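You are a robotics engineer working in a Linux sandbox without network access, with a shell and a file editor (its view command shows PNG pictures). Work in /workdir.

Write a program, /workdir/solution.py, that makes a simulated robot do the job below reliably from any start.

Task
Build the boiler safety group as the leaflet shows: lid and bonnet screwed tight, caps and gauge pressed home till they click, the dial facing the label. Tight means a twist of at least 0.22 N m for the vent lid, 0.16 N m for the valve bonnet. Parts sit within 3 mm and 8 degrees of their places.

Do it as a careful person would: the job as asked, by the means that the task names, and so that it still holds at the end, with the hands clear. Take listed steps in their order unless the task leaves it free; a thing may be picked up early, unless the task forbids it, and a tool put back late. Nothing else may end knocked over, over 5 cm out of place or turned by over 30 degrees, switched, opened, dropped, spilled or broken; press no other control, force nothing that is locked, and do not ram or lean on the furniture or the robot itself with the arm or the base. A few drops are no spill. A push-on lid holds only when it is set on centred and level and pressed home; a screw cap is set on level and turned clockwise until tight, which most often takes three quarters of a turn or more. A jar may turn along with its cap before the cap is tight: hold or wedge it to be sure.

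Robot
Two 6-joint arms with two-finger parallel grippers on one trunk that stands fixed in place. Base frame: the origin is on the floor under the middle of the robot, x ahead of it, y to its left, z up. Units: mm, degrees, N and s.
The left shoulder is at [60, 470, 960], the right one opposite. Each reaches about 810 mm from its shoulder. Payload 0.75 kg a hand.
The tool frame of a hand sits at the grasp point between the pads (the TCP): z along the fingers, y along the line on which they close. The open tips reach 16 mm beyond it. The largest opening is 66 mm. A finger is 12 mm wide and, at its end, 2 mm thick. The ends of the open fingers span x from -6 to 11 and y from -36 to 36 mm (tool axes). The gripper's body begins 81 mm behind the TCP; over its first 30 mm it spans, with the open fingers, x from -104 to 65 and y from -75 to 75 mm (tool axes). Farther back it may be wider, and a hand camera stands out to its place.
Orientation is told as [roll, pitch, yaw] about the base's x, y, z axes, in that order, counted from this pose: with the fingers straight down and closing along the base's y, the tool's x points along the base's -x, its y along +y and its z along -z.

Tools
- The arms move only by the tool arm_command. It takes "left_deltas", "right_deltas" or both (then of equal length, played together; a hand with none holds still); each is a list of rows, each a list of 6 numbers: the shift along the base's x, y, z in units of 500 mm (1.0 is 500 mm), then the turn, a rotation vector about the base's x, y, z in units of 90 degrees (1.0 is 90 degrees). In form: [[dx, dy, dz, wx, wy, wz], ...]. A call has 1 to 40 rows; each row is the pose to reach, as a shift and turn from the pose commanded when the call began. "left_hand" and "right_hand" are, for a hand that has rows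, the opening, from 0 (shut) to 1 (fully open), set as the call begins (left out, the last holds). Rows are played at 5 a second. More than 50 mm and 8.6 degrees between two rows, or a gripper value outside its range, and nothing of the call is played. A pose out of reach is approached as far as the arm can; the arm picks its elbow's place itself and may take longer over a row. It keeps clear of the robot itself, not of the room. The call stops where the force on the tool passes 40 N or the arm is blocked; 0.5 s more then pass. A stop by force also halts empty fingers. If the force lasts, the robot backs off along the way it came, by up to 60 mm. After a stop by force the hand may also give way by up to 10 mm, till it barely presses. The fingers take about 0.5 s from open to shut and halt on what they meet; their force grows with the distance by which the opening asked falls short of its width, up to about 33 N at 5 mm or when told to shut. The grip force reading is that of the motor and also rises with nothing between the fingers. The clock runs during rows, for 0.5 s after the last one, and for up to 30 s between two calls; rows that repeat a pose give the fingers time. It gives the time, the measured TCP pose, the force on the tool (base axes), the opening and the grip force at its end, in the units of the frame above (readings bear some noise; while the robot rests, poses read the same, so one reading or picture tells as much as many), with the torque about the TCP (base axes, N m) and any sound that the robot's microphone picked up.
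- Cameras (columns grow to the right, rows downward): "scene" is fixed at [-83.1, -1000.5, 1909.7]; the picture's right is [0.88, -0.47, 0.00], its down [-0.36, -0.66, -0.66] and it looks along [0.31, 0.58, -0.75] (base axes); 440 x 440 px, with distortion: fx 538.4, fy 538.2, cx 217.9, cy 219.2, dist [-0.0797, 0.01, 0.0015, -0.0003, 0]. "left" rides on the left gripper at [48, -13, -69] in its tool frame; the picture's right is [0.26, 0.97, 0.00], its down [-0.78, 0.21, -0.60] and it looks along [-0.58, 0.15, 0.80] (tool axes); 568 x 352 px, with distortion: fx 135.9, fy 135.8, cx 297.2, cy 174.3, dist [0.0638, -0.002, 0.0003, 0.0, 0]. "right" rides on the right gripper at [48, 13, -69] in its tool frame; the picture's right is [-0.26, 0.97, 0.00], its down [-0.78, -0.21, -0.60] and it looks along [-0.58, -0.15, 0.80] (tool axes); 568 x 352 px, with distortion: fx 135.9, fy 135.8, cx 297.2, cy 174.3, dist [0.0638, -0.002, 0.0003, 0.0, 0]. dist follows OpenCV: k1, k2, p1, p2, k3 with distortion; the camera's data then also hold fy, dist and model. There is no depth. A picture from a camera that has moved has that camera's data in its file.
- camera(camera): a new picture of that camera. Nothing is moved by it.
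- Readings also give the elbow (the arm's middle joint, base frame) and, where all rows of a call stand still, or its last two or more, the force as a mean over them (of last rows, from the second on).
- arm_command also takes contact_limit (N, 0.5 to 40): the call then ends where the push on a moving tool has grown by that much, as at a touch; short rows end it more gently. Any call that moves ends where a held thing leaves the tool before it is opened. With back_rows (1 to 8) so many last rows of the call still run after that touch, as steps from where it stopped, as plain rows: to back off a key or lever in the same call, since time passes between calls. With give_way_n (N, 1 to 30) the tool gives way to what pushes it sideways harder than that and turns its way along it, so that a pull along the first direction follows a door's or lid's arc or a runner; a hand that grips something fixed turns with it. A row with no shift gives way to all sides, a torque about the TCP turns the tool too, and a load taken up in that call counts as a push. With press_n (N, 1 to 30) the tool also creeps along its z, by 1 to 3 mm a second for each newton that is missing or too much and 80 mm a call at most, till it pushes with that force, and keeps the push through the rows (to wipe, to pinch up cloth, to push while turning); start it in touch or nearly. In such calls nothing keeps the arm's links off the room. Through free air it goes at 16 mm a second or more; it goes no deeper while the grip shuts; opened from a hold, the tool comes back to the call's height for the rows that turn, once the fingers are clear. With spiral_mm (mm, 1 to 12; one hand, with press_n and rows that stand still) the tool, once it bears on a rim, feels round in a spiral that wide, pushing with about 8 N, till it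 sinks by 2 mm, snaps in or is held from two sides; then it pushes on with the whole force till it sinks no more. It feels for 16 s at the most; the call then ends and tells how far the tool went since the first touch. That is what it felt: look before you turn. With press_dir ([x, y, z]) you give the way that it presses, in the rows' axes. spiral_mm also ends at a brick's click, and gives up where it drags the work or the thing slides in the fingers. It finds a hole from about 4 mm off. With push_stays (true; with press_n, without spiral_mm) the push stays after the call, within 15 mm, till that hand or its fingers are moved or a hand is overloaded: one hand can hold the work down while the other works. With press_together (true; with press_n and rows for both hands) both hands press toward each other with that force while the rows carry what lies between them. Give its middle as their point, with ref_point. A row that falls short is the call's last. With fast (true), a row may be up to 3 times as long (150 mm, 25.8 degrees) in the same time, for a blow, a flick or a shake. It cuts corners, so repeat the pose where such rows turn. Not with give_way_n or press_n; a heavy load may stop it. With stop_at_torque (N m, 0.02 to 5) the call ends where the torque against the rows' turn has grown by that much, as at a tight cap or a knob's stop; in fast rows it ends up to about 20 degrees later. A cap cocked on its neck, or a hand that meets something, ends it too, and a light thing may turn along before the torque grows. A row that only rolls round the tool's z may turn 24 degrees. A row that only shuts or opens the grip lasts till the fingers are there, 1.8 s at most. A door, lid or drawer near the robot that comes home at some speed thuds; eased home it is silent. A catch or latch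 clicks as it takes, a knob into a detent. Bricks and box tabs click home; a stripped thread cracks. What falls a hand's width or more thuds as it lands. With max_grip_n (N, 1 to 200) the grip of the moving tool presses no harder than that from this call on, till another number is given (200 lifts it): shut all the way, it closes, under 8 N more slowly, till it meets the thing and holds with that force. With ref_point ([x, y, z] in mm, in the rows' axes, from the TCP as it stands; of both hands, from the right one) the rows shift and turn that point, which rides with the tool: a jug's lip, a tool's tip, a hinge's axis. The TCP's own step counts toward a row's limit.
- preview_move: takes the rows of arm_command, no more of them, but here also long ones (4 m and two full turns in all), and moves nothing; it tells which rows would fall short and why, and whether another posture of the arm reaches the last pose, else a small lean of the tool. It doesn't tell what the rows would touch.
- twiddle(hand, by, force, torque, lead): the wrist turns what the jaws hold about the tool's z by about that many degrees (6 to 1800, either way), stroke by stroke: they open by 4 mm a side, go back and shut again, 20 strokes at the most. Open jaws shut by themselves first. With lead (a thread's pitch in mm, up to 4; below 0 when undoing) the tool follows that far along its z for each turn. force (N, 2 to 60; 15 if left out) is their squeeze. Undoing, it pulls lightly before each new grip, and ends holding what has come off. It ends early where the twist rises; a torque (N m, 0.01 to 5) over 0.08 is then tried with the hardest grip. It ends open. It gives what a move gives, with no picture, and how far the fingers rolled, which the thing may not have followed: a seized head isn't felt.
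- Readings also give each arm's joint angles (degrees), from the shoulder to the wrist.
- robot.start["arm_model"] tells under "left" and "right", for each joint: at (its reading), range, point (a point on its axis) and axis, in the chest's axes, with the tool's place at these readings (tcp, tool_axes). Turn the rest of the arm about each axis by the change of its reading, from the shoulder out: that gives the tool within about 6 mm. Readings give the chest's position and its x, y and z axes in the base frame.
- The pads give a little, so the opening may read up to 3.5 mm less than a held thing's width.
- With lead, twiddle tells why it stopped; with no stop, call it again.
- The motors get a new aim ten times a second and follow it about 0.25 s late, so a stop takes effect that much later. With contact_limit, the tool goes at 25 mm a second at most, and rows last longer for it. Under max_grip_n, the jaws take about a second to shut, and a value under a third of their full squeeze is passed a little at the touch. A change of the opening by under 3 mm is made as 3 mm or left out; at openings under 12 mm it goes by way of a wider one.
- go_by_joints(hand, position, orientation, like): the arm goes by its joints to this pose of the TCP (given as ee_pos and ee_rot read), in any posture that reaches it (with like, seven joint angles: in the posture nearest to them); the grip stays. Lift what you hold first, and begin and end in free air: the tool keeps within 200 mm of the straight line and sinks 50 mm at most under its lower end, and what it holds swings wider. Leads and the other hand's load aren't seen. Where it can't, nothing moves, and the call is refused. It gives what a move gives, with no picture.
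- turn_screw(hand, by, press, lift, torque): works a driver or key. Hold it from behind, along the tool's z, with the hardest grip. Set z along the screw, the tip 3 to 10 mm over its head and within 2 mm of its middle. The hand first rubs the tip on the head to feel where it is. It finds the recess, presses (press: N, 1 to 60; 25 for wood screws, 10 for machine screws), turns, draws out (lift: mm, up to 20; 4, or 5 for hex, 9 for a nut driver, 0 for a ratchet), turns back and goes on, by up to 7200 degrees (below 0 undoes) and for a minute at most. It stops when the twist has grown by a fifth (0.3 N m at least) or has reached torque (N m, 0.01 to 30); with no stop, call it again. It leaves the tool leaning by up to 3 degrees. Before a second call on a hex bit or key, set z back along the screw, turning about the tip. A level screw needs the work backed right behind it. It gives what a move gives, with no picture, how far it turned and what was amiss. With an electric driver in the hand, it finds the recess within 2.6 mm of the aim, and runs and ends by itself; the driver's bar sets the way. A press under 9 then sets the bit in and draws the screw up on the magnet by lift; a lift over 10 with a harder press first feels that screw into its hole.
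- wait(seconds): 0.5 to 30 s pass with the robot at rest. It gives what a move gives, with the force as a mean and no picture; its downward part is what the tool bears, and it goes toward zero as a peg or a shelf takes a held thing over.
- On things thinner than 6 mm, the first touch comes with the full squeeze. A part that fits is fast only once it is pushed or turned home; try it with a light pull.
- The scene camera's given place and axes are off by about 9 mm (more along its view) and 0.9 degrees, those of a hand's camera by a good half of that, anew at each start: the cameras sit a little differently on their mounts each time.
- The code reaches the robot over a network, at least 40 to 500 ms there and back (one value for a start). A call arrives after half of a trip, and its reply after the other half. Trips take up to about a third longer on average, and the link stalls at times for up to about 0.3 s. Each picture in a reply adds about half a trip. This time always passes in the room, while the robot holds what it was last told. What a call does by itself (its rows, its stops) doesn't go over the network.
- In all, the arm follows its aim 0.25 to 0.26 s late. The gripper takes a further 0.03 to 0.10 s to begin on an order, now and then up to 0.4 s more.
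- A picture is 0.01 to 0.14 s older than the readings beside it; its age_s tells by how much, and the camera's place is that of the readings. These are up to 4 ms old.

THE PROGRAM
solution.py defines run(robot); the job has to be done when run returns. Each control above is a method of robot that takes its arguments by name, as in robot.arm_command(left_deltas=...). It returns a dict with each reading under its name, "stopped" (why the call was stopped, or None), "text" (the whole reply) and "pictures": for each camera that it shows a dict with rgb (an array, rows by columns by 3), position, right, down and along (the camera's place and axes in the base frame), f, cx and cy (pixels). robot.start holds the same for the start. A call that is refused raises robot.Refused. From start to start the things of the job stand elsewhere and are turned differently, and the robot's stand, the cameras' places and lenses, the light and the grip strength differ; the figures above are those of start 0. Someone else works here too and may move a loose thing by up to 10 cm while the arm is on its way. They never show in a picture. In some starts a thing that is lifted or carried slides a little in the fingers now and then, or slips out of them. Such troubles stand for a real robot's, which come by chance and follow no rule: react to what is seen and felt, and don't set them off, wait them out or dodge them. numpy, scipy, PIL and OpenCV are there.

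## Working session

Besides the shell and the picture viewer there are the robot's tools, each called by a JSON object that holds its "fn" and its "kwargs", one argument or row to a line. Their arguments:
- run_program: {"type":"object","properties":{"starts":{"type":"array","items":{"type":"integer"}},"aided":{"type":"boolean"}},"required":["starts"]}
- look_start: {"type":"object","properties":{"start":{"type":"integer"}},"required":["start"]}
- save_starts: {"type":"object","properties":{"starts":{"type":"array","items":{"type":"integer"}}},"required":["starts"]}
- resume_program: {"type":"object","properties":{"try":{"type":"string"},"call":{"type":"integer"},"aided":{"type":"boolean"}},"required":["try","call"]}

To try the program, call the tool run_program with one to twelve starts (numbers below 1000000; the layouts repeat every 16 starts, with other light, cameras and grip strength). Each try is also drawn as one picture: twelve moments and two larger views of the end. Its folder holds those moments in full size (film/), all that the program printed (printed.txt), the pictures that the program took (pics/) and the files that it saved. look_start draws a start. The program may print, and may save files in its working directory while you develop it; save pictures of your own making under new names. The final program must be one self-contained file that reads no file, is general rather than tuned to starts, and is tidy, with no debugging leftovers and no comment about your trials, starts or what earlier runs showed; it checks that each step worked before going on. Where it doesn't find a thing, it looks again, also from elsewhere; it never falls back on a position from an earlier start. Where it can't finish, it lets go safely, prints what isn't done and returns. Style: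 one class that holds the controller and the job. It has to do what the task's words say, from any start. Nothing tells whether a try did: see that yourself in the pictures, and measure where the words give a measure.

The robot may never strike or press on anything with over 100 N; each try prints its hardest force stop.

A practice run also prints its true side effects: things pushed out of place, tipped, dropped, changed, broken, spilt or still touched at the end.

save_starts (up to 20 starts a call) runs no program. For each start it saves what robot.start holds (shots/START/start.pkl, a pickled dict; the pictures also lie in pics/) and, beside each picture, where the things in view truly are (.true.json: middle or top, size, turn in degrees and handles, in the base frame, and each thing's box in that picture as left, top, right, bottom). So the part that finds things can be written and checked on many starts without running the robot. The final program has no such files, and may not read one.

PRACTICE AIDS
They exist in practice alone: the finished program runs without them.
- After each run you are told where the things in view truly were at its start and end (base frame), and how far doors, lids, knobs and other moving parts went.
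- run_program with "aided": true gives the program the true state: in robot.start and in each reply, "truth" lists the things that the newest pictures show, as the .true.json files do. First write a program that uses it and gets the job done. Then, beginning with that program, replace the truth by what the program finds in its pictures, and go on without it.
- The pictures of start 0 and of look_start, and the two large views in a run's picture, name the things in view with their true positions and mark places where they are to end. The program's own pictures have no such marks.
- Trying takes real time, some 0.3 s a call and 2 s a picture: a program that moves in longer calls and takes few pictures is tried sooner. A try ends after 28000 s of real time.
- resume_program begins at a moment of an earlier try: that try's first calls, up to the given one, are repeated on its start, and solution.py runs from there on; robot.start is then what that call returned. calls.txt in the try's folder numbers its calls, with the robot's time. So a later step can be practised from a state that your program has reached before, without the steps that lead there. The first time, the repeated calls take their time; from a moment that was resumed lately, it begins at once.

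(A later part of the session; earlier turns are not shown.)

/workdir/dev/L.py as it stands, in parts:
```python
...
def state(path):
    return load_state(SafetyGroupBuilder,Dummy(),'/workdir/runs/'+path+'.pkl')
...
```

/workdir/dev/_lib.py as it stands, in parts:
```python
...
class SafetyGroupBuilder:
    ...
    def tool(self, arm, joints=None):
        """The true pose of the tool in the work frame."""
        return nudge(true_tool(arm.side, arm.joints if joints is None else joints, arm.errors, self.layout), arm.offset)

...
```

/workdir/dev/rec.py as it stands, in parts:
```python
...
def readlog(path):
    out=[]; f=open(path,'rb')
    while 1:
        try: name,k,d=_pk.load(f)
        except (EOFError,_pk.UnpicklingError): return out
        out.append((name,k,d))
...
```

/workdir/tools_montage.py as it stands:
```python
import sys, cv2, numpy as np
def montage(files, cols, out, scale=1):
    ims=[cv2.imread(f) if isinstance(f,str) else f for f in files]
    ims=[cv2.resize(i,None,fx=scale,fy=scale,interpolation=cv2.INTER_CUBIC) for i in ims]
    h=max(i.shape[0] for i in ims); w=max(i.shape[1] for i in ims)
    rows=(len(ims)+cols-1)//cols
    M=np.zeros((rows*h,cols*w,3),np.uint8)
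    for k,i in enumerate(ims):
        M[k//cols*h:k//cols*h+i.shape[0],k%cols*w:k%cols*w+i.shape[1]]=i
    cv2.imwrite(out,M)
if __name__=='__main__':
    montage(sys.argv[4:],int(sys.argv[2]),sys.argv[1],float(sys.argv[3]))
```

```bash
cd /workdir; cat src/n_job.py; cat dev/y4.py; cat dev/dbg.py
```

```text
    # ------------------------------------------------------------------------------------------ handling parts

    @staticmethod
    def way_out(tool):
        """The steepest way up that runs along the pads."""
        return unit(Z - tool[2, 1] * tool[:3, 1])

    def take(self, part, move):
        """Grips a part as planned, after a last look at it, and lifts it."""
        arm, part.pose = move.arm, move.start
        goal = part.pose @ invert(move.grip)
        away = self.way_out(goal)
        self.make_way(arm)
        self.travel(arm, pose(40 * away) @ goal, opening=self.opened(move.width), max_grip_n=part.squeeze)
        view = self.look(arm)
        score = self.refine(part, [view])
        self.note('take', part, arm.side, 'w', move.width, 'cost %.0f' % move.cost, 'lean %.0f' % angle_between(goal[:3, 2], -Z), move.final, 'score %.2f' % score, gap(part.pose, move.start)[:3], views=[view])
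        if score < .3:
            raise Trouble(f'the {part.name} is no longer where it was')
        goal = part.pose @ invert(move.grip)
        if not self.slide(arm, pose(6 * away) @ goal, step=10, contact_limit=20):
            raise Trouble(f'the hand met something on its way to the {part.name}')
        self.steer(arm, pose(6 * away) @ goal, 0 * Z, 1, 3)
        self.steer(arm, goal, 0 * Z, 1.3, 3)
        before = self.tool(arm)
        self.set_fingers(arm, 0, rows=6)
        self.note('shut', part, gap(before, goal)[:3], gap(self.tool(arm), before)[:3], arm.opening)
        if not -5 < arm.opening - move.width < 3:
            self.set_fingers(arm, self.opened(move.width))
            raise Trouble(f'the fingers missed the {part.name}')
        tool, held = self.tool(arm), invert(move.grip)
        grip = invert(tool) @ part.pose @ held
        grip = nudge(grip, np.r_[-grip[1, 3] * Y, swing(grip[:3, 1], Y)])
        arm.load, part.grip, part.width = part, grip @ move.grip, move.width
        self.slide(arm, rise(30) @ tool, step=10)

    def holding(self, arm):
        return arm.load is not None and arm.opening > max(arm.load.width - 6, 2.5)

    def both_views(self, arm):
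        return [self.look(eye) for eye in (arm, self.watcher) if eye]

    def check_load(self, arm):
        """Measures how the part sits in the fingers. It is taken to have slid only if that fits clearly better."""
        if not self.holding(arm):
            raise Trouble(f'the {arm.load.name} slipped out of the fingers')
        views, part = self.both_views(arm), arm.load
        tool, world, fits = self.tool(arm), self.world(), []
        start = part.pose
        for shift, angle, radii in ((1, 2, (3, 2, 2)), (5, 12, (12, 8, 6, 4, 3, 2, 2))):
            part.pose = start
            spread = hinged(variance([shift, .5, shift], [.7, angle, .7]), tool[:3, :3], start[:3, 3] - tool[:3, 3])
            fits.append(fit_body(part, views, world, spread, radii))
        fit = fits[int(fits[1].support > fits[0].support + .1)]
        part.pose, part.grip = fit.pose, invert(tool) @ fit.pose
        self.note('load', part, *[(gap(invert(tool) @ f.pose, invert(tool) @ start)[[0, 1, 2, 4]], round(f.support, 2), f.count) for f in fits], views=views)

    def foot(self, arm):
        """Where the held part's lower end is, seen from the stand."""
        return (invert(self.stand.pose) @ self.tool(arm) @ arm.load.grip)[:3, 3]

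    def let_go(self, arm):
        part, tool = arm.load, self.tool(arm)
        part.pose, part.grip, arm.load = tool @ part.grip, None, None
        self.set_fingers(arm, self.opened(part.width), rows=3)
        self.slide(arm, pose(45 * self.way_out(tool)) @ tool, step=12)

    def set_down(self, arm, frame):
        """Leaves the held part on the board."""
        part = arm.load
        self.travel(arm, rise(25) @ frame @ invert(part.grip))
        self.check_load(arm)
        self.slide(arm, rise(7) @ frame @ invert(part.grip), step=8)
        self.slide(arm, rise(-4) @ frame @ invert(part.grip), step=3, free=False)
        self.let_go(arm)
        part.pose = pose(np.r_[part.pose[:2, 3], frame[2, 3]], frame[:3, :3])

    def upright(self, arm, place, yaw):
        """The tool pose that has the held part upright at a place on the stand."""
        return self.stand.pose @ pose(place) @ spin(2, yaw) @ invert(arm.load.grip)

    def lower(self, arm, site, yaw, start, end, enough):
        """Lowers the held part in short moves. Returns whether its foot got below the height that is enough."""
        for height in np.linspace(start, end, int(np.ceil((start - end) / 12)) + 1)[1:]:
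            self.slide(arm, self.upright(arm, site + height * Z, yaw), step=3, free=False)
            self.note('lower', arm.load, height, self.foot(arm) - site, arm.force.round())
            if self.foot(arm)[2] > max(height + 5, enough):
                return False
        return self.foot(arm)[2] < enough

    def insert(self, arm, step, end):
        """Carries the held part to its site and lowers it into place. Where it catches, it is measured and tried again."""
        yaw, height = heading((invert(self.stand.pose) @ end)[:3, 0]), end[2, 3]
        self.travel(arm, self.upright(arm, step.site + (step.mouth + 25) * Z, yaw))
        self.watch(arm, carry(self.stand.pose, step.site + (step.mouth + 10) * Z))
        self.check_load(arm)
        for aside in PECKS:
            above = step.site + (step.mouth + 4) * Z
            self.slide(arm, self.upright(arm, above + 3 * Z, yaw), step=6)
            self.check_load(arm)
            self.steer(arm, self.upright(arm, above + aside, yaw), arm.load.grip[:3, 3], .7)
            self.note('aimed', arm.load, self.foot(arm) - step.site)
            if self.lower(arm, step.site + aside, yaw, above[2], min(height - 2, step.mouth - 8), min(height + 3, step.mouth - 3)):
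                return
        raise Trouble(f'the {arm.load.name} does not go in')

    def push_down(self, arm, force, **options):
        """Pushes straight down from where the tool is."""
        joints = self.joints_at(arm, rise(-1) @ self.tool(arm))
        self.follow(arm, joints[None], hold=4, free=False, push=force, **options)

    def press_home(self, arm, forces):
        """Pushes harder and harder till a click is heard."""
        clicks = self.clicks
        for force in forces:
            self.push_down(arm, force)
            self.note('press', arm.load, force, self.foot(arm), arm.force.round(), self.clicks - clicks)
            if self.clicks > clicks:
                break
        self.follow(arm, arm.joints[None], free=False)
        self.stand_pushed = True
        return self.clicks > clicks

    def measure_seat(self, step, views):
        """Fits a part on the stand to the pictures; gives its shift and tilt from its seat and how well it shows."""
        part, seat, fits = step.part, self.stand.pose @ pose(step.site + step.home * Z), []
        for height in np.arange(step.home, step.mouth + 2, 4)[:4] - step.home:
            part.pose = rise(height) @ seat
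            fits.append(fit_body(part, views, self.world(), variance([.7, .7, 3], [2.5, 2.5, 5]), (4, 3, 2, 2)))
        fit = max(fits, key=lambda fit: fit.support)
        part.pose = fit.pose
        self.note('seat', part, *[(gap(f.pose, seat)[2].round(1), round(f.support, 2), f.count) for f in fits], gap(fit.pose, seat), views=views)
        return gap(fit.pose, seat), fit.support

    # ------------------------------------------------------------------------------------------------ screwing

    @staticmethod
    def on_arc(place, azimuth, lean):
        return aim(place, azimuth, lean) @ pose((-2.4, 0, -6))

    def widest_arc(self, part, place, width):
        """The arm, the lean and the azimuths between which a cap can be turned farthest in one stroke."""
        maps, arcs = self.obstacles(part), []
        for arm in self.arms:
            azimuths = self.outward(arm, place) + np.arange(150, -151, -5.)
            for lean in range(0, 50, 5):
                free = self.rate(arm, self.on_arc(place, azimuths, lean), np.full(len(azimuths), width), maps) < 14
                for first, last in np.flatnonzero(np.diff(np.r_[0, free, 0])).reshape(-1, 2):
                    arcs.append((min(5 * (last - first), 140) - .8 * lean, arm, lean, azimuths[first:last][:29]))
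        if not arcs:
            raise Trouble(f'no hand has room to turn the {part.name}')
        return max(arcs, key=lambda arc: arc[0])[1:]

    def stroke(self, arm, place, azimuths, lean, **options):
        """Moves the tool round a place. Returns whether it came through and how far it turned clockwise."""
        start = self.tool(arm)
        path = self.joints_at(arm, self.on_arc(carry(self.stand.pose, place), azimuths, lean))
        done = self.follow(arm, self.paced(arm, path, 20, 6), **options)
        return done, -gap(self.tool(arm), start)[5]

def run(robot):
    b=resumed(robot,'031_start19/s9'); step=steps(b)[7]; N='valve bonnet'; part=step.part; P=VALVE+(81+30)*Z; W=34.6
    arm,lean,az=b.widest_arc(part,carry(b.stand.pose,P),W); print(arm.side,lean,az[0],az[-1]); b.make_way(arm)
    g=b.on_arc(carry(b.stand.pose,P),az[0],lean); b.travel(arm,rise(40)@g,opening=W+16,max_grip_n=200); b.look(arm); b.slide(arm,g,step=10); tq=lambda:b.reply[arm.side+'_wrist_torque'][2]
    for k in range(14):
        b.steer(arm,g,np.array([2.4,0,6]),1,2); b.set_fingers(arm,0,rows=4); t0=tq()
        done,turned=b.stroke(arm,P,az[1:],lean,free=False,stop_at_torque=.2); print(k,done,'%.0f'%turned,t0,tq(),arm.force.round(),tr(b,N)[17:],*[e[:60] for e in extra(b)])
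        b.set_fingers(arm,W+16); b.stroke(arm,P+2*Z,az[az>=az[0]-turned][::-1],lean)
        if not done: break
    save_state(b,'s10')
    b.steer(arm,g,np.array([2.4,0,6]),1,2); b.set_fingers(arm,0,rows=4); print(tq(),tr(b,N)[17:])
    for a in range(3,40,3):
        done,turned=b.stroke(arm,P,np.array([az[0]-a]),lean,free=False); print(a,'%.1f'%turned,tq(),arm.force.round(),'%.2f'%arm.play[5],tr(b,N)[17:],*[e[:60] for e in extra(b)])

def _fmt(a):
    if isinstance(a,np.ndarray): return '['+' '.join('%.1f'%v for v in a.ravel())+']'
    if isinstance(a,(tuple,list)): return '('+' '.join(map(_fmt,a))+')'
    if isinstance(a,float): return '%.4g'%a
    return str(a)
def _shot(b,v,part,name,half=50):
    P=carry(part.pose,part.height/2*Z); e=v.camera[:3,3]; z=unit(P-e); x=unit(np.cross(z,Z)); y=np.cross(z,x); D=np.linalg.norm(P-e); n=300
    g=np.linspace(-half,half,n); im=sample(v.rgb.astype(np.uint8),project(v,P+g[None,:,None]*x+g[:,None,None]*y),cv2.INTER_CUBIC,0)[...,::-1].copy()
    w=[BOARD,b.stand]+[p for p in b.parts.values() if p.pose is not None]
    for body,c in ((part,(255,0,255)),(b.stand,(255,255,0))):
        r=contour(v,body,w,3).point-e; u=np.c_[r@x,r@y]/(r@z)[:,None]*D
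        for a in (u+half)/(2*half)*(n-1):
            if abs(a).max()<5000: cv2.circle(im,tuple(np.round(a*8).astype(int)),6,c,-1,cv2.LINE_AA,3)
    for th,c in ((3,(0,0,0)),(1,(255,255,255))): cv2.putText(im,name,(3,14),0,.45,c,th)
    b.robot.shots=getattr(b.robot,'__dict__').get('shots',0)+1
    cv2.imwrite('dbg_%04d_%03d.png'%(b.robot.n,b.robot.shots),im)
def _truth(b,part):
    T=b.robot.truth
    if part is None or part.name not in T or part.pose is None: return ''
    t=T[part.name]; k=T['safety group kit board']['centre']; f=part.pose if part.grip is None else [b.tool(a)@part.grip for a in b.arms if a.load is part][0]
    h=carry(f,part.hull); m=(h.max(0)+h.min(0))/2; c=np.array(t['centre'])-[k[0]-30,k[1],732]
    return ' |T '+_fmt(c)+' err '+_fmt(m-c)+' foot %.1f tilt %s/%.0f'%(t['foot_top_z'][0]-732,t['tilt'],angle_between(f[:3,2],Z))
def _note(self,tag,part,*a,views=()):
    with open('notes.txt','a') as f: print(self.robot.n,'%.0f'%self.reply['clock'],tag,part.name.split()[-1] if part else '',*map(_fmt,a),_truth(self,part),*[l for l in self.reply['text'].split('\n') if l.startswith(('heard','stopped'))],file=f)
    if views:
        V=[Item(**dict(vars(v),shares=None,rgb=cv2.imencode('.png',v.rgb.astype(np.uint8))[1],hidden=cv2.imencode('.png',v.hidden)[1],arm=None,side=v.arm.side,mount=v.arm.mount)) for v in views]
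        _pk.dump(dict(n=self.robot.n,tag=tag,name=part.name,views=V,poses={n:p.pose for n,p in self.parts.items()},seated=[p.name for p in self.fitted()],grip=part.grip,stand=self.stand.pose,tools={a.side:self.tool(a) for a in self.arms},truth=dict(self.robot.truth)),open('views.pkl','ab'))
    for v in views: _shot(self,v,part,f'{self.robot.n} {tag} {part.name}')
SafetyGroupBuilder.note=_note
def extra(b): return [l for l in b.reply['text'].split('\n') if not l.startswith(('left','right','chest','clock'))]
def fresh(b):
    new={p.name:p for p in make_parts()}
    for n,p in b.parts.items():
        for k in ('solids','grips','hull','size','squeeze','tilts','area','height'): setattr(p,k,getattr(new[n],k))
        for k,v in vars(new[n]).items(): vars(p).setdefault(k,v)
    return b
def steps(b): return [Item(part=b.parts[n],site=s,mouth=m,rest=r,home=h) for n,s,m,r,h in STEPS]
def resumed(robot,path):
    r=Rec(robot); b=fresh(load_state(SafetyGroupBuilder,r,'/workdir/runs/'+path+'.pkl')); b.read(robot.start); b.stand.solids=STAND.solids; return b
def tr(b,name):
    T=b.robot.truth; t=T[name]; s=T['safety group stand']; k=T['safety group kit board']['centre']
    return f"{np.array(t['centre'])-[k[0]-30,k[1],732]} yaw {t['yaw']} tilt {t['tilt']} foot {t['foot_top_z'][0]-732} stand {s['centre'][0]-k[0]+30},{s['centre'][1]-k[1]},{s['yaw']+90}"
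```

```bash
cd /workdir; cat src/m_plan.py src/l_find.py; cat dev/rec.py; cat dev/mk.py dev/ed.py; cat dev/y1.py
```

```text
    # ------------------------------------------------------------------------------------------------ planning

    def obstacles(self, but):
        """Height maps of everything but a part, widened by three margins."""
        top = heights([BOARD, NEIGHBOURS] + self.others(but))
        return [widened(top, margin) for margin in (2, 6, 10)]

    def rate(self, arm, tools, widths, maps):
        """How awkward it is to open the fingers at each tool pose and rise from it; infinite where it can't be."""
        cost = np.full(len(tools), np.inf)
        fit = np.flatnonzero((tools[:, 2, 2] < -np.cos(np.radians(61))) & (abs(tools[:, 2, 1]) < .6))
        for lift in (25, 0):
            joints = self.joints_at(arm, rise(lift) @ tools[fit]) if len(fit) else np.zeros((0, 6))
            fit, joints = fit[joint_room(joints) > 1], joints[joint_room(joints) > 1]
        for share in np.array_split(np.arange(len(fit)), len(fit) // 2000 + 1):
            q, tool, width = joints[share], tools[fit[share]], widths[fit[share]]
            fingers = carry(tool, np.hstack([finger_points(self.opened(width)), finger_points(width, 0)]))
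            tight, loose = headroom(maps[0], fingers), headroom(maps[1], fingers)
            hand = headroom(maps[2], carry(tool, hand_points(arm.sign)))
            lean = np.degrees(np.arctan2(-tool[:, 2, 0], -tool[:, 2, 2]))
            cost[fit[share]] = (np.where((tight > .7) & (hand > 4), 0, np.inf) + 4 * (loose < .7)
                                + np.maximum(4 - tight, 0) + .25 * np.maximum(20 - hand, 0)
                                + .1 * np.maximum(11 - joint_room(q), 0) ** 2 + .2 * np.maximum(40 - q[:, 4], 0)
                                + .1 * np.maximum(65 - q[:, 2], 0) + ((lean - 12) / 20) ** 2 + 30 * abs(tool[:, 2, 1]))
        return cost

    @staticmethod
    def opened(width):
        return np.minimum(width + 13, MAX_OPENING)

    @staticmethod
    def equivalents(part, frame):
        """The poses that look the same as the given one."""
        if not part.round:
            return frame[None]
        level = heading(frame[2, :2]) if abs(frame[2, 2]) < .99 else 0
        return frame @ spin(2, level + np.arange(0, 360, 10.))

    def options(self, grips, poses, maps):
        """For each arm and grip, the cost of the best of the given part poses, and which one that is. The lower
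        a pose, the better."""
        tools = (poses[:, None] @ invert(grips.pose)).reshape(-1, 4, 4)
        cost = np.array([self.rate(arm, tools, np.tile(grips.width, len(poses)), maps) for arm in self.arms])
        cost = cost.reshape(2, len(poses), -1) + .25 * (poses[:, 2, 3:] - poses[:, 2, 3].min())
        return cost.min(1), cost.argmin(1)

    def stopovers(self, part):
        """Poses in which a part can be left for a new grip: on free patches of the board, or in its socket."""
        top = heights([BOARD] + self.others(part))
        room = cv2.distanceTransform(np.uint8(abs(top) < .1), cv2.DIST_L2, 3) * MAP_STEP
        frames, yaws = [], np.arange(0, 360, 30.)
        for arm in self.arms:
            places = mesh(np.arange(-80, 100, 10), arm.sign * np.arange(150, 340, 10), [0])
            free = room[tuple(((places[:, :2] - MAP_CORNER) / MAP_STEP).astype(int).T)]
            reach = np.linalg.norm(places - self.shoulder(arm), axis=1)
            place = places[np.argmax(np.minimum(free, part.size + 40) - .1 * abs(reach - 480))]
            for tilt in {0, part.tilts[-1]} if part.round else (-90,):
                turned = spin(2, yaws[:None if tilt else 1]) @ spin(1, tilt) @ rise(-part.height / 2)
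                frames += list(pose(place - carry(turned[0], part.hull)[:, 2].min() * Z) @ turned)
        return frames + ([] if part.round else list(self.stand.pose @ pose(SOCKET + 64 * Z) @ spin(2, yaws)))

    def plan(self, part, goals):
        """The next move of a part: to one of the goal poses if any grip allows it, else to a stopover on the way."""
        maps, here = self.obstacles(part), self.equivalents(part, part.pose)
        start, first = self.options(part.grips, here, maps)
        start += part.grips.cost
        stops, worth = [goals], [0.]
        rated = [self.options(part.grips, goals, maps)]
        if (start + rated[0][0]).min() > 45:
            stops += [self.equivalents(part, frame) for frame in self.stopovers(part)]
            rated += [self.options(part.grips, poses, maps) for poses in stops[1:]]
        cost = np.array([cost for cost, _ in rated])
        for _ in range(4):
            onward = (cost + np.reshape(worth, (-1, 1, 1))).min(0) + part.grips.cost
            worth = np.r_[0, 25 + (cost[1:] + onward).min((1, 2))]
        total = start + cost + worth[:, None, None]
        stop, k, g = np.unravel_index(total.argmin(), total.shape)
        if not np.isfinite(total.min()):
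            raise Trouble(f'neither hand can take the {part.name} where it has to go')
        return Item(arm=self.arms[k], grip=part.grips.pose[g], width=part.grips.width[g], start=here[first[k, g]],
                    end=stops[stop][rated[stop][1][k, g]], final=stop == 0, cost=total.min())


    # ------------------------------------------------------------------------------------------- finding parts

    def others(self, part):
        return [body for body in self.world()[1:] if body is not part]

    def coloured(self, views):
        for view in views:
            if view.shares is None:
                view.shares = material_shares(view, self.world()[:2] + self.fitted())
        return views

    def nearest_arm(self, place):
        return min(self.arms, key=lambda arm: np.linalg.norm(place - self.shoulder(arm)))

    def spot(self, part, views, mistakes=()):
        """Takes the best match in the pictures as a part's rough pose, but none that has proved wrong."""
        for score, frame in candidates(self.coloured(views), part, self.others(part)):
            part.pose = frame
            if score > .25 and all(np.linalg.norm(middle_of(part) - place) > 20 for place in mistakes):
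                return True
        part.pose = None
        return False

    def survey(self):
        """Finds each part roughly, the distinct ones first, so that they are not taken for the others."""
        for name in ('fibre washer', 'valve cap', 'vent lid', 'pressure gauge', 'valve bonnet', 'float',
                     'valve spindle', 'spring', 'spring collar', 'vent cap'):
            self.spot(self.parts[name], self.views)

    def search(self, part, near, mistakes):
        """Looks over the bench for a part, starting from the given place."""
        places = mesh([-110, 20, 140], [-430, -290, -150, 0, 150, 290, 430], [0])
        for turned in (0, 50):
            for place in sorted(places, key=lambda place: np.linalg.norm(place - near)):
                arm = self.nearest_arm(place)
                if self.spot(part, [self.look_at(arm, place, 250, turned * arm.sign)], mistakes):
                    return
        raise Trouble(f'the {part.name} is nowhere to be seen')

    def refine(self, part, views):
        """Fits a resting part to the pictures, both level on the floor and free, and tells how well it matches."""
        start, middle, found = part.pose, middle_of(part), []
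        tilt = angle_between(start[:3, 2], Z)
        lever, tries = start[:3, 3] - middle, []
        for rest in {abs(rest) for rest in part.tilts if abs(abs(rest) - tilt) < 12}:
            axes = turn(unit(np.cross(Z, start[:3, 2]) + 1e-9 * X) * (rest - tilt)) @ start[:3, :3]
            part.pose = pose(middle, axes) @ rise(-part.height / 2)
            tries.append((rise(floor_at(middle) - lowest_of(part)) @ part.pose, variance([2.5, 2.5, .3], [.7, .7, 5]), 0))
        if len(views) > 1 or not tries or abs(tries[0][0][2, 3] - start[2, 3]) > 2 or abs(rest - tilt) > 3:
            spread = variance(3, 7) if len(views) > 1 else variance([2, 2, .7], [1.5, 1.5, 3])
            tries.append((start, spread, .05 if on_step(middle, part.size) else .12))
        for part.pose, spread, doubt in tries:
            fit = fit_body(part, views, self.world(), hinged(spread, np.eye(3), lever), (5, 4, 3, 2, 2))
            frame, middles = pose(-middle_of(part)) @ part.pose, middle_of(part) + mesh([-.5, .5], [-.5, .5], [0])
            cover = np.mean([silhouette_scores(view, part, frame[None], middles).max() for view in self.coloured(views)])
            found.append(((cover + fit.support - doubt) / 2, part.pose))
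        score, part.pose = max(found, key=lambda pair: pair[0])
        return score

    def find(self, part):
        """Measures a loose part's pose from close by, from two sides."""
        mistakes, place = [], 0 * Z
        for _ in range(6):
            if part.pose is None:
                self.search(part, place, mistakes)
            place = middle_of(part)
            views = [self.look_at(self.nearest_arm(place), place, 150, turned, 25) for turned in (-40, 40)]
            found = [(self.refine(part, views), part.pose)]
            for _, part.pose in candidates(views, part, self.others(part))[:4]:
                found.append((self.refine(part, views), part.pose))
            score, part.pose = max(found, key=lambda pair: pair[0])
            self.note('find', part, [round(s, 2) for s, _ in found], views=views)
            if score > .45 and np.linalg.norm(middle_of(part) - place) < 30:
                return
            mistakes.append(place)
            self.spot(part, views[-1:], mistakes)
        raise Trouble(f'the {part.name} could not be made out')
import pickle as _pk, os as _os, time as _tm, traceback as _tb
np.set_printoptions(precision=2,suppress=True,linewidth=200)
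class Rec:
    def __init__(s,robot):
        s.r=robot; s.start=robot.start; s.Refused=robot.Refused; s.n=0; s.f=open('log.pkl','wb'); s.truth={}; s.keep('start',{},robot.start)
    def keep(s,name,k,r):
        for t in r.get('truth',[]): s.truth[t['name']]=t
        d=dict(r); d['pictures']={h:dict(p,rgb=cv2.imencode('.png',p['rgb'])[1]) for h,p in r.get('pictures',{}).items()}
        _pk.dump((name,k,d),s.f); s.f.flush()
    def __getattr__(s,name):
        def call(**k):
            r=getattr(s.r,name)(**k); s.n+=1; s.keep(name,k,r); return r
        return call
def readlog(path):
    out=[]; f=open(path,'rb')
    while 1:
        try: name,k,d=_pk.load(f)
        except (EOFError,_pk.UnpicklingError): return out
        out.append((name,k,d))
def unpack(d): return dict(d,pictures={h:dict(p,rgb=cv2.imdecode(p['rgb'],1)) for h,p in d['pictures'].items()})
class Replay:
    class Refused(Exception): pass
    def __init__(s,path,n=0):
        s.log=readlog(path); s.start=unpack(s.log[0][2]); s.n=n; s.truth={}
        for _,_,d in s.log[:n+1]:
            for t in d.get('truth',[]): s.truth[t['name']]=t
    def __getattr__(s,name):
        def call(**k):
            s.n+=1
            if s.n>=len(s.log) or s.log[s.n][0]!=name: raise StopIteration(f'replay ends at {s.n}: wants {name}')
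            r=unpack(s.log[s.n][2])
            for t in r.get('truth',[]): s.truth[t['name']]=t
            return r
        return call
def save_state(b,name):
    d=dict(vars(b)); r=d.pop('robot'); d['views']=[Item(**dict({k:x for k,x in vars(v).items() if k!='shares'},shares=None,rgb=v.rgb.astype(np.uint8))) for v in d['views']]
    _pk.dump((d,r.n,r.truth),open(name+'.pkl','wb')); print('STATE',name,'call',r.n,'t',b.reply['clock'])
def load_state(cls,robot,path):
    d,n,truth=_pk.load(open(path,'rb')); b=cls.__new__(cls); b.__dict__.update(d); b.robot=robot; robot.n=n; robot.truth.update(truth)
    for v in b.views: v.rgb=v.rgb.astype(np.float32)
    return b
import glob,sys
def source(files=None): return ''.join(open(f).read() for f in sorted(glob.glob('/workdir/src/[a-y]_*.py')))
if __name__=='__main__':
    s=source()
    for f in sys.argv[1:] or ['/workdir/src/z_run.py']: s+=open(f).read()
    open('/workdir/solution.py','w').write(s)
import os
os.chdir('/workdir/src')
def sub(f,a,b):
    s=open(f).read(); assert a in s,(f,a); open(f,'w').write(s.replace(a,b))
def between(f,a,z,b):
    s=open(f).read(); i=s.index(a); j=s.index(z,i) if z else len(s); open(f,'w').write(s[:i]+b+s[j:])

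def steps(b): return [Item(part=b.parts[n],site=s,mouth=m,rest=r,home=h) for n,s,m,r,h in STEPS]
def deliver(b,step):
    part=step.part; zs=step.rest+np.array([0,4,8,12,16]); zs=zs[(zs<step.mouth-10)|(zs==step.rest)]; yaws=np.arange(0,360 if part.round else 1,10.)
    g=mesh(zs,yaws); goals=b.stand.pose@pose(step.site+g[:,:1]*Z)@spin(2,g[:,1])
    while 1:
        b.find(part); m=b.plan(part,goals); b.take(part,m)
        if m.final: break
        b.set_down(m.arm,m.end)
    return m
def run(robot):
    r=Rec(robot); b=SafetyGroupBuilder(r); b.find_bearings(); b.survey(); save_state(b,'s1'); b.views=[]
    for k in (4,5,6):
        step=steps(b)[k]; m=deliver(b,step); b.insert(m.arm,step,m.end); b.let_go(m.arm); b.measure_seat(step,b.both_views(m.arm)); step.part.seat=pose(step.site+step.home*Z)
    step=steps(b)[7]; m=deliver(b,step); b.m=m; save_state(b,'s7')
```

```bash
cd /workdir; ls runs/032_start19 runs/032_start19/film; sed -n 195,216p runs/032_start19/calls.txt; cat dev/L.py; cat dev/m.py; cat dev/replay.py
```

```text
runs/032_start19:
calls.txt
film
film.png
log.pkl
pics
printed.txt
s10.pkl
solution.py

runs/032_start19/film:
00_354s.png
01_374s.png
02_395s.png
03_440s.png
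04_464s.png
05_489s.png
06_516s.png
07_544s.png
08_572s.png
09_638s.png
10_671s.png
11_684s.png
195 399.8 s arm_command
196 400.2 s camera
197 400.9 s camera
198 404.9 s arm_command
199 408.4 s arm_command
200 408.8 s camera
201 412.6 s arm_command
202 413.9 s arm_command
203 415.3 s arm_command
204 417.4 s arm_command
205 423.5 s arm_command
206 425.3 s arm_command
207 432.0 s arm_command
208 433.5 s arm_command
209 434.6 s arm_command
210 436.5 s arm_command
211 437.6 s arm_command
212 438.9 s arm_command
213 440.0 s arm_command
214 441.6 s arm_command
215 442.9 s arm_command
216 445.1 s arm_command
import mk,pickle,glob,json,sys,time,os
open('/workdir/dev/_lib.py','w').write(mk.source())
from _lib import *
import _lib
sys.path.append('/workdir')
from tools_montage import montage
np.set_printoptions(precision=2,suppress=True,linewidth=200)
def oldviews():
    V=[]
    for c in pickle.load(open('cams.pkl','rb')):
        o=np.r_[c['S'][:2],732]; hid=c['hide'].astype(np.uint8); hid[:3]=hid[-3:]=1; hid[:,:3]=hid[:,-3:]=1
        V.append(Item(rgb=c['rgb'].astype(np.float32),balance=board_colour(log_colour(cv2.blur(c['rgb'],(3,3))),np.array([5.1,.01,-.29])),q=c['q'],camera=pose(c['t']-o,c['R']),focal=np.array([c['f'],c['fy']]),centre=np.array([c['cx'],c['cy']]),distortion=np.array(c['dist'],float),hidden=hid,side=c['h'],run=c['run'],truth=c['truth'],origin=o,w=c['w'],mount=pose(c['tm'],c['Rm']),read=pose(c['tp'],c['tR'])))
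    return V
def crop(v,P,half,n=260,pts=None,w=None,gamma=1):
    P=np.array(P,float); e=v.camera[:3,3]; z=unit(P-e); x=unit(np.cross(z,Z)); y=np.cross(z,x); D=np.linalg.norm(P-e)
    g=np.linspace(-half,half,n); im=sample(np.ascontiguousarray(v.rgb).astype(np.uint8),project(v,P+g[None,:,None]*x+g[:,None,None]*y),cv2.INTER_CUBIC,0)[...,::-1].copy()
    if gamma!=1: im=(255*(im/255.)**gamma).astype(np.uint8)
    if pts is not None:
        r=pts-e; u=np.c_[r@x,r@y]/(r@z)[:,None]*D
        for i,a in enumerate((u+half)/(2*half)*(n-1)):
            if abs(a).max()<5000: cv2.circle(im,tuple(np.round(a*8).astype(int)),8,(255,0,255) if w is None or w[i]>.3 else (255,255,0),-1,cv2.LINE_AA,3)
    return im
def full(v,pts=None,scale=2,w=None):
    im=cv2.resize(v.rgb[...,::-1].astype(np.uint8),None,fx=scale,fy=scale,interpolation=cv2.INTER_CUBIC)
    if pts is not None and len(pts):
        for i,u in enumerate(project(v,pts)):
            if abs(u).max()<3000: cv2.circle(im,tuple(np.round(((u+.5)*scale-.5)*8).astype(int)),7,(255,0,255) if w is None or w[i]>.3 else (255,255,0),-1,cv2.LINE_AA,3)
    return cv2.rotate(im,cv2.ROTATE_180)
def text(im,s,y=14): cv2.putText(im,s,(3,y),0,.45,(0,0,0),3); cv2.putText(im,s,(3,y),0,.45,(255,255,255),1); return im
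exec(open('/workdir/dev/rec.py').read().replace("_pk.load(","_U("),globals())
class _Un(pickle.Unpickler):
    def find_class(s,m,n): return globals()[n] if m in('__main__','<run_path>','solution') else super().find_class(m,n)
def _U(f): return _Un(f).load()
class Dummy:
    class Refused(Exception): pass
    def __init__(s): s.truth={}
def state(path):
    return load_state(SafetyGroupBuilder,Dummy(),'/workdir/runs/'+path+'.pkl')
def tmid(b,name):
    T=b.robot.truth; return np.array(T[name]['centre'])-[*T['safety group stand']['centre'][:2],732]
def surveyed(s):
    b=state(f'02{6 if s in (2,3,7,11,12) else 2}_start{s}/s1'); b.stand=Item(**vars(STAND)); b.parts={p.name:p for p in make_parts()}; b.views=[]
    for n,f in pickle.load(open('/workdir/dev/surv.pkl','rb'))[s].items(): b.parts[n].pose=f
    return b

def noted(run):
    f=open(f'/workdir/runs/{run}/views.pkl','rb'); out=[]
    while 1:
        try: d=Item(**_U(f))
        except EOFError: return out
        for v in d.views:
            v.rgb=cv2.imdecode(v.rgb,1); v.hidden=cv2.imdecode(v.hidden,0)
        out.append(d)
def scene(d):
    P={p.name:p for p in make_parts()}
    for n,f in d.poses.items(): P[n].pose=f
    st=Item(**dict(vars(STAND),pose=d.stand))
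    for v in d.views:
        v.rgb=v.rgb.astype(np.float32); v.arm=Item(rays=sight_lines(v,mesh(np.arange(.5,352,2),np.arange(.5,568,2))[:,::-1].copy()))
        ex=cast([BOARD,st],v.camera[:3,3],v.arm.rays[::7]@v.camera[:3,:3].T)[1]; bd=(ex==MATERIAL['wood'])&(v.hidden[::2,::2].ravel()[::7]==0)
        if bd.sum()>80: v.balance=board_colour(log_colour(cv2.blur(v.rgb,(3,3))[::2,::2].reshape(-1,3)[::7][bd]))
    return P[d.name],[BOARD,st]+[p for p in P.values() if p.pose is not None]
def tc(d,name=None):
    k=d.truth['safety group kit board']['centre']; return np.array(d.truth[name or d.name]['centre'])-[k[0]-30,k[1],732]
def save(ims,n=5,name='a'):
    ims=list(ims)+[ims[0]*0]*(-len(ims)%n); cv2.imwrite(f'/workdir/v/{name}.png',np.vstack([np.hstack(ims[i:i+n]) for i in range(0,len(ims),n)]))
import sys,glob,cv2,numpy as np
fs=sorted(glob.glob(f'/workdir/runs/{sys.argv[1]}/dbg_*.png'))[int(sys.argv[2]) if len(sys.argv)>2 else 0:][:20]; ims=[cv2.imread(f) for f in fs]; n=5
ims+=[ims[0]*0]*(-len(ims)%n); cv2.imwrite('/workdir/v/a.png',np.vstack([np.hstack(ims[i:i+n]) for i in range(0,len(ims),n)]))
import sys,os,mk
d='/workdir/runs/'+sys.argv[1]; os.chdir(d)
for f in ('views.pkl','notes.txt'):
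    if os.path.exists(f): os.rename(f,f+'.old')
src=mk.source()+''.join(open('/workdir/dev/'+f).read() for f in sys.argv[2:])
exec(src)
R=Replay(d+'/log.pkl'); Rec=lambda r:r; save_state=lambda *a:None
try: run(R)
except (StopIteration,Trouble) as e: print(e)
```

```bash
cd /workdir/dev; cat > q1.py <<'E'
from L import *
lg=readlog('/workdir/runs/032_start19/log.pkl')
for i,(n,k,d) in enumerate(lg[:16]):
    T={t['name']:t for t in d.get('truth',[])}
    s=T.get('safety group stand'); 
    print(197+i,n,{a:(len(v) if isinstance(v,list) else v) for a,v in k.items()},d['clock'],'L',d['left_ee_pos'],'R',d['right_ee_pos'],d['right_ee_rot'],d['right_gripper_width'],d['right_force'],s and (s['centre'],s['yaw']),d.get('stopped'))
E
python q1.py
```

```text
197 start {} 400.9 L [422.2, 5.6, 894.2] R [474.7, -93.3, 921.4] [1.1, -60.4, 110.5] 65.7 [-0.6, -0.3, 0.7] ([422.0, 69.0, 782.0], -90.0) None
198 arm_command {'fast': True, 'left_deltas': 13} 404.9 L [344.2, 428.1, 1028.3] R [474.7, -93.3, 921.2] [1.1, -60.4, 110.5] 65.7 [-0.8, 0.5, 0.2] ([422.0, 69.0, 782.0], -90.0) None
199 arm_command {'fast': True, 'max_grip_n': 200, 'right_deltas': 13, 'right_hand': 0.7666666666666667} 408.4 L [343.4, 428.1, 1028.2] R [427.5, -9.6, 865.7] [3.2, -3.9, 120.9] 50.0 [4.5, 5.1, -5.5] ([452.0, 88.0, 782.0], -79.0) NoneTraceback (most recent call last):
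  File "/workdir/dev/q1.py", line 6, in <module>
    print(197+i,n,{a:(len(v) if isinstance(v,list) else v) for a,v in k.items()},d['clock'],'L',d['left_ee_pos'],'R',d['right_ee_pos'],d['right_ee_rot'],d['right_gripper_width'],d['right_force'],s and (s['centre'],s['yaw']),d.get('stopped'))
                                                                                 ~^^^^^^^^^
KeyError: 'clock'
```

View /workdir/runs/032_start19/film.png

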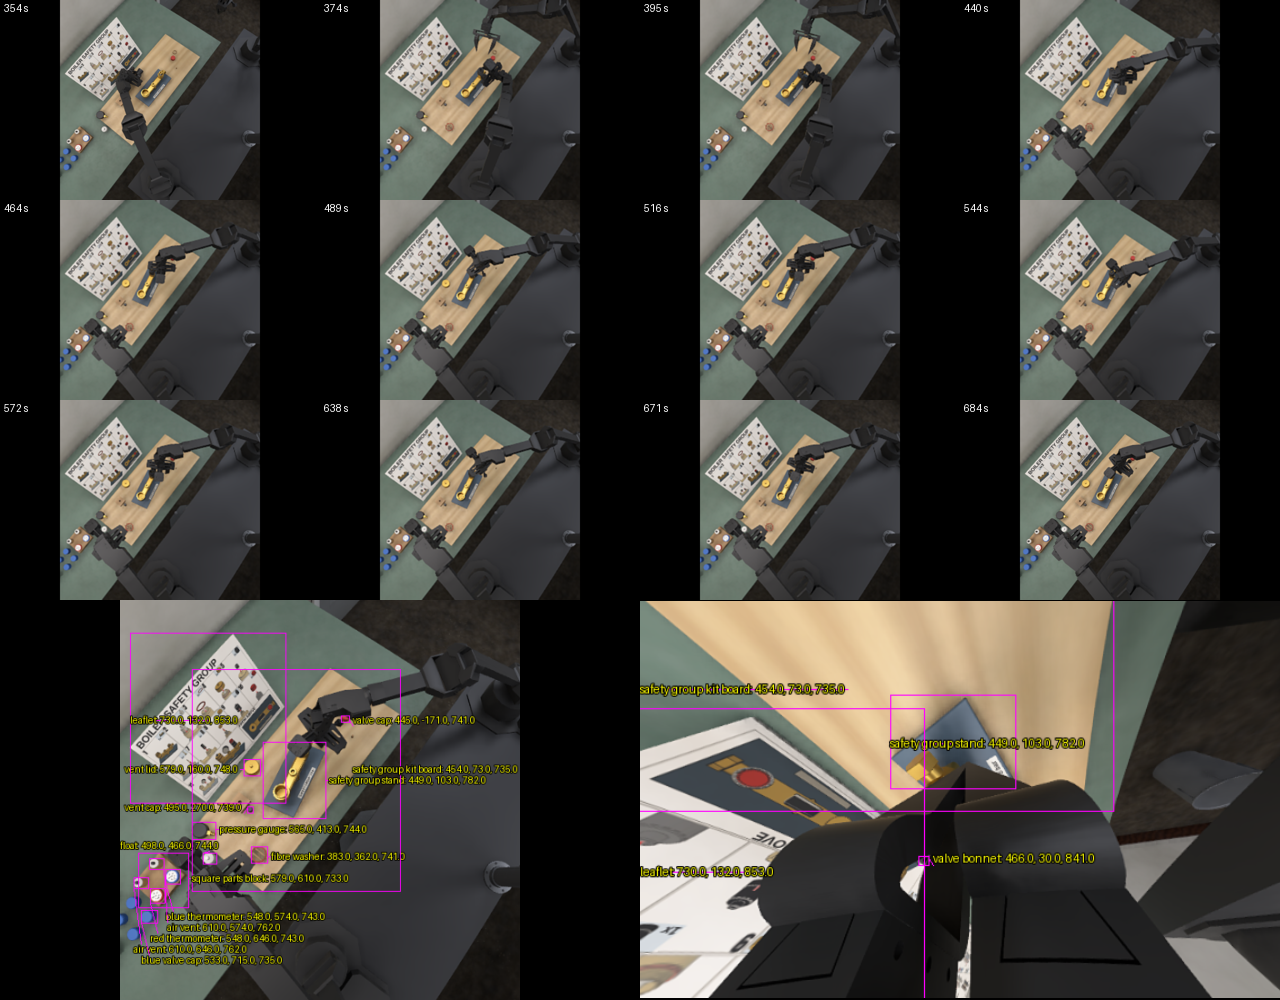

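```bash
cd /workdir/dev; cat > q1.py <<'E'
from L import *
lg=readlog('/workdir/runs/032_start19/log.pkl')
for i in (1,2,4):
    n,k,d=lg[i]
    if i>1: print(np.array(k['right_deltas'])*([500]*3+[90]*3))
    print(d['text'])
b=state('031_start19/s9'); arm=b.arms[1]
print(b.tool(arm), arm.joints, arm.play, arm.offset)
E
python q1.py
```

```text
clock: 404.9
left_ee_pos: [344.2, 428.1, 1028.3]
left_ee_rot: [-0.1, -3.0, -7.9]
left_force: [3.5, -1.6, 0.8]
left_mean force: [3.35, -0.64, 0.53]
left_wrist_torque: [0.01, -0.16, -0.04]
left_gripper_width: 47.3
left_finger_force: 0.1
left_joint angles: [8.4, -15.1, 0.0, 112.3, 0.1, 79.9, 0.4]
left_elbow: [39.0, 473.0, 1265.0]
right_ee_pos: [474.7, -93.3, 921.2]
right_ee_rot: [1.1, -60.4, 110.5]
right_force: [-0.8, 0.5, 0.2]
right_mean force: [-0.39, 0.08, 0.25]
right_wrist_torque: [-0.03, 0.03, 0.03]
right_gripper_width: 65.7
right_finger_force: 0.0
right_joint angles: [24.2, 43.3, 0.0, 69.7, 63.1, 76.8, -108.6]
right_elbow: [287.0, -368.0, 1137.1]
left joints allow a turn about the tool's z of: [170.0, -170.0]
chest position: [-0.1, -0.1, 959.9]
chest axes: [[1.0, 0.0, 0.0], [0.0, 1.0, 0.0], [0.0, 0.0, 1.0]]
[[  -5.05    6.31   39.91   -2.11   -0.96    3.24]
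 [ -28.71   20.49   23.44  -12.32    0.5    10.42]
 [ -47.93   29.69   23.12  -22.86   -0.66   15.85]
 [ -62.38   35.62   22.88  -34.08   -2.94   19.22]
 [ -78.55   31.52    2.9   -45.12   -1.62   21.7 ]
 [ -95.53   21.58  -42.09  -54.35    3.84   23.92]
 [-102.94   22.63  -56.37  -64.12   -1.96   22.46]
 [ -89.46   41.17  -44.58  -62.94  -11.66   17.7 ]
 [ -75.86   56.63  -82.17  -60.    -14.94   16.11]
 [ -54.2    82.92  -24.53  -51.01  -23.63   10.12]
 [ -46.36   92.41  -14.08  -48.14  -26.27    8.24]
 [ -46.36   92.41  -14.08  -48.14  -26.27    8.24]
 [ -46.36   92.41  -14.08  -48.14  -26.27    8.24]]
clock: 408.4
left_ee_pos: [343.4, 428.1, 1028.2]
left_ee_rot: [-0.1, -2.9, -7.8]
left_force: [3.1, -0.9, 1.2]
left_mean force: [3.23, -0.85, 0.09]
left_wrist_torque: [0.0, -0.05, -0.01]
left_gripper_width: 47.3
left_finger_force: 0.0
left_joint angles: [8.3, -15.2, 0.0, 112.4, 0.1, 80.0, 0.4]
left_elbow: [39.0, 473.0, 1265.0]
right_ee_pos: [427.5, -9.6, 865.7]
right_ee_rot: [3.2, -3.9, 120.9]
right_force: [4.5, 5.1, -5.5]
right_mean force: [5.68, 5.22, -3.88]
right_wrist_torque: [-0.15, 0.08, -0.06]
right_gripper_width: 50.0
right_finger_force: 0.2
right_joint angles: [49.8, 64.2, 0.0, 20.4, 4.8, 97.1, -70.7]
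right_elbow: [250.8, -244.1, 1036.9]
right joints allow a turn about the tool's z of: [240.0, -100.0]
chest position: [-0.1, -0.2, 959.9]
chest axes: [[1.0, 0.0, 0.0], [0.0, 1.0, 0.0001], [0.0, -0.0001, 1.0]]
[[ -1.98  -3.06  -9.04  -1.23   1.13   0.06]
 [ -4.9   -6.34 -17.24  -2.37   2.1    0.07]
 [ -8.01  -9.85 -25.36  -3.51   3.06   0.08]
 [-11.33 -13.62 -33.38  -4.66   4.03   0.09]
 [-14.84 -17.62 -41.3   -5.8    4.99   0.1 ]
 [-15.9  -18.5  -43.44  -5.95   5.11   0.12]
 [-12.62 -13.86 -35.93  -4.41   3.82   0.15]
 [ -9.39  -9.14 -28.47  -2.86   2.51   0.2 ]
 [ -6.22  -4.36 -21.03  -1.29   1.2    0.25]
 [ -3.13   0.6  -13.68   0.33  -0.16   0.31]
 [ -3.71   4.45 -17.23   1.77  -1.36   0.53]
 [ -4.53   5.49 -20.26   2.21  -1.72   0.63]
 [ -4.53   5.49 -20.26   2.21  -1.72   0.63]]
clock: 412.6
left_ee_pos: [342.9, 428.3, 1028.2]
left_ee_rot: [-0.1, -2.9, -7.8]
left_force: [2.2, -0.5, 0.6]
left_wrist_torque: [0.0, -0.08, 0.0]
left_gripper_width: 47.3
left_finger_force: 0.0
left_joint angles: [8.3, -15.3, 0.0, 112.4, 0.1, 80.0, 0.4]
left_elbow: [39.0, 473.0, 1265.0]
right_ee_pos: [424.8, 1.5, 872.2]
right_ee_rot: [-2.6, -6.2, 122.6]
right_force: [8.0, 8.6, -0.4]
right_wrist_torque: [-0.09, 0.07, 0.04]
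right_gripper_width: 50.7
right_finger_force: 0.0
right_joint angles: [50.6, 55.4, 0.0, 36.6, 5.0, 83.6, -72.3]
right_elbow: [238.0, -253.0, 1081.1]
right joints allow a turn about the tool's z of: [240.0, -100.0]
chest position: [-0.1, -0.1, 959.9]
chest axes: [[1.0, 0.0, 0.0], [0.0, 1.0, 0.0], [0.0, 0.0, 1.0]]
[[   0.18   -0.93   -0.32   52.6 ]
 [  -0.46   -0.37    0.81 -164.38]
 [  -0.87    0.01   -0.5   189.63]
 [   0.      0.      0.      1.  ]] [  24.15   43.61   69.26   63.05   77.1  -108.41] [ 0.22 -0.57  2.21  0.32 -1.18 -0.96] [0.18 0.03 0.19 0.04 0.03 0.03]
```

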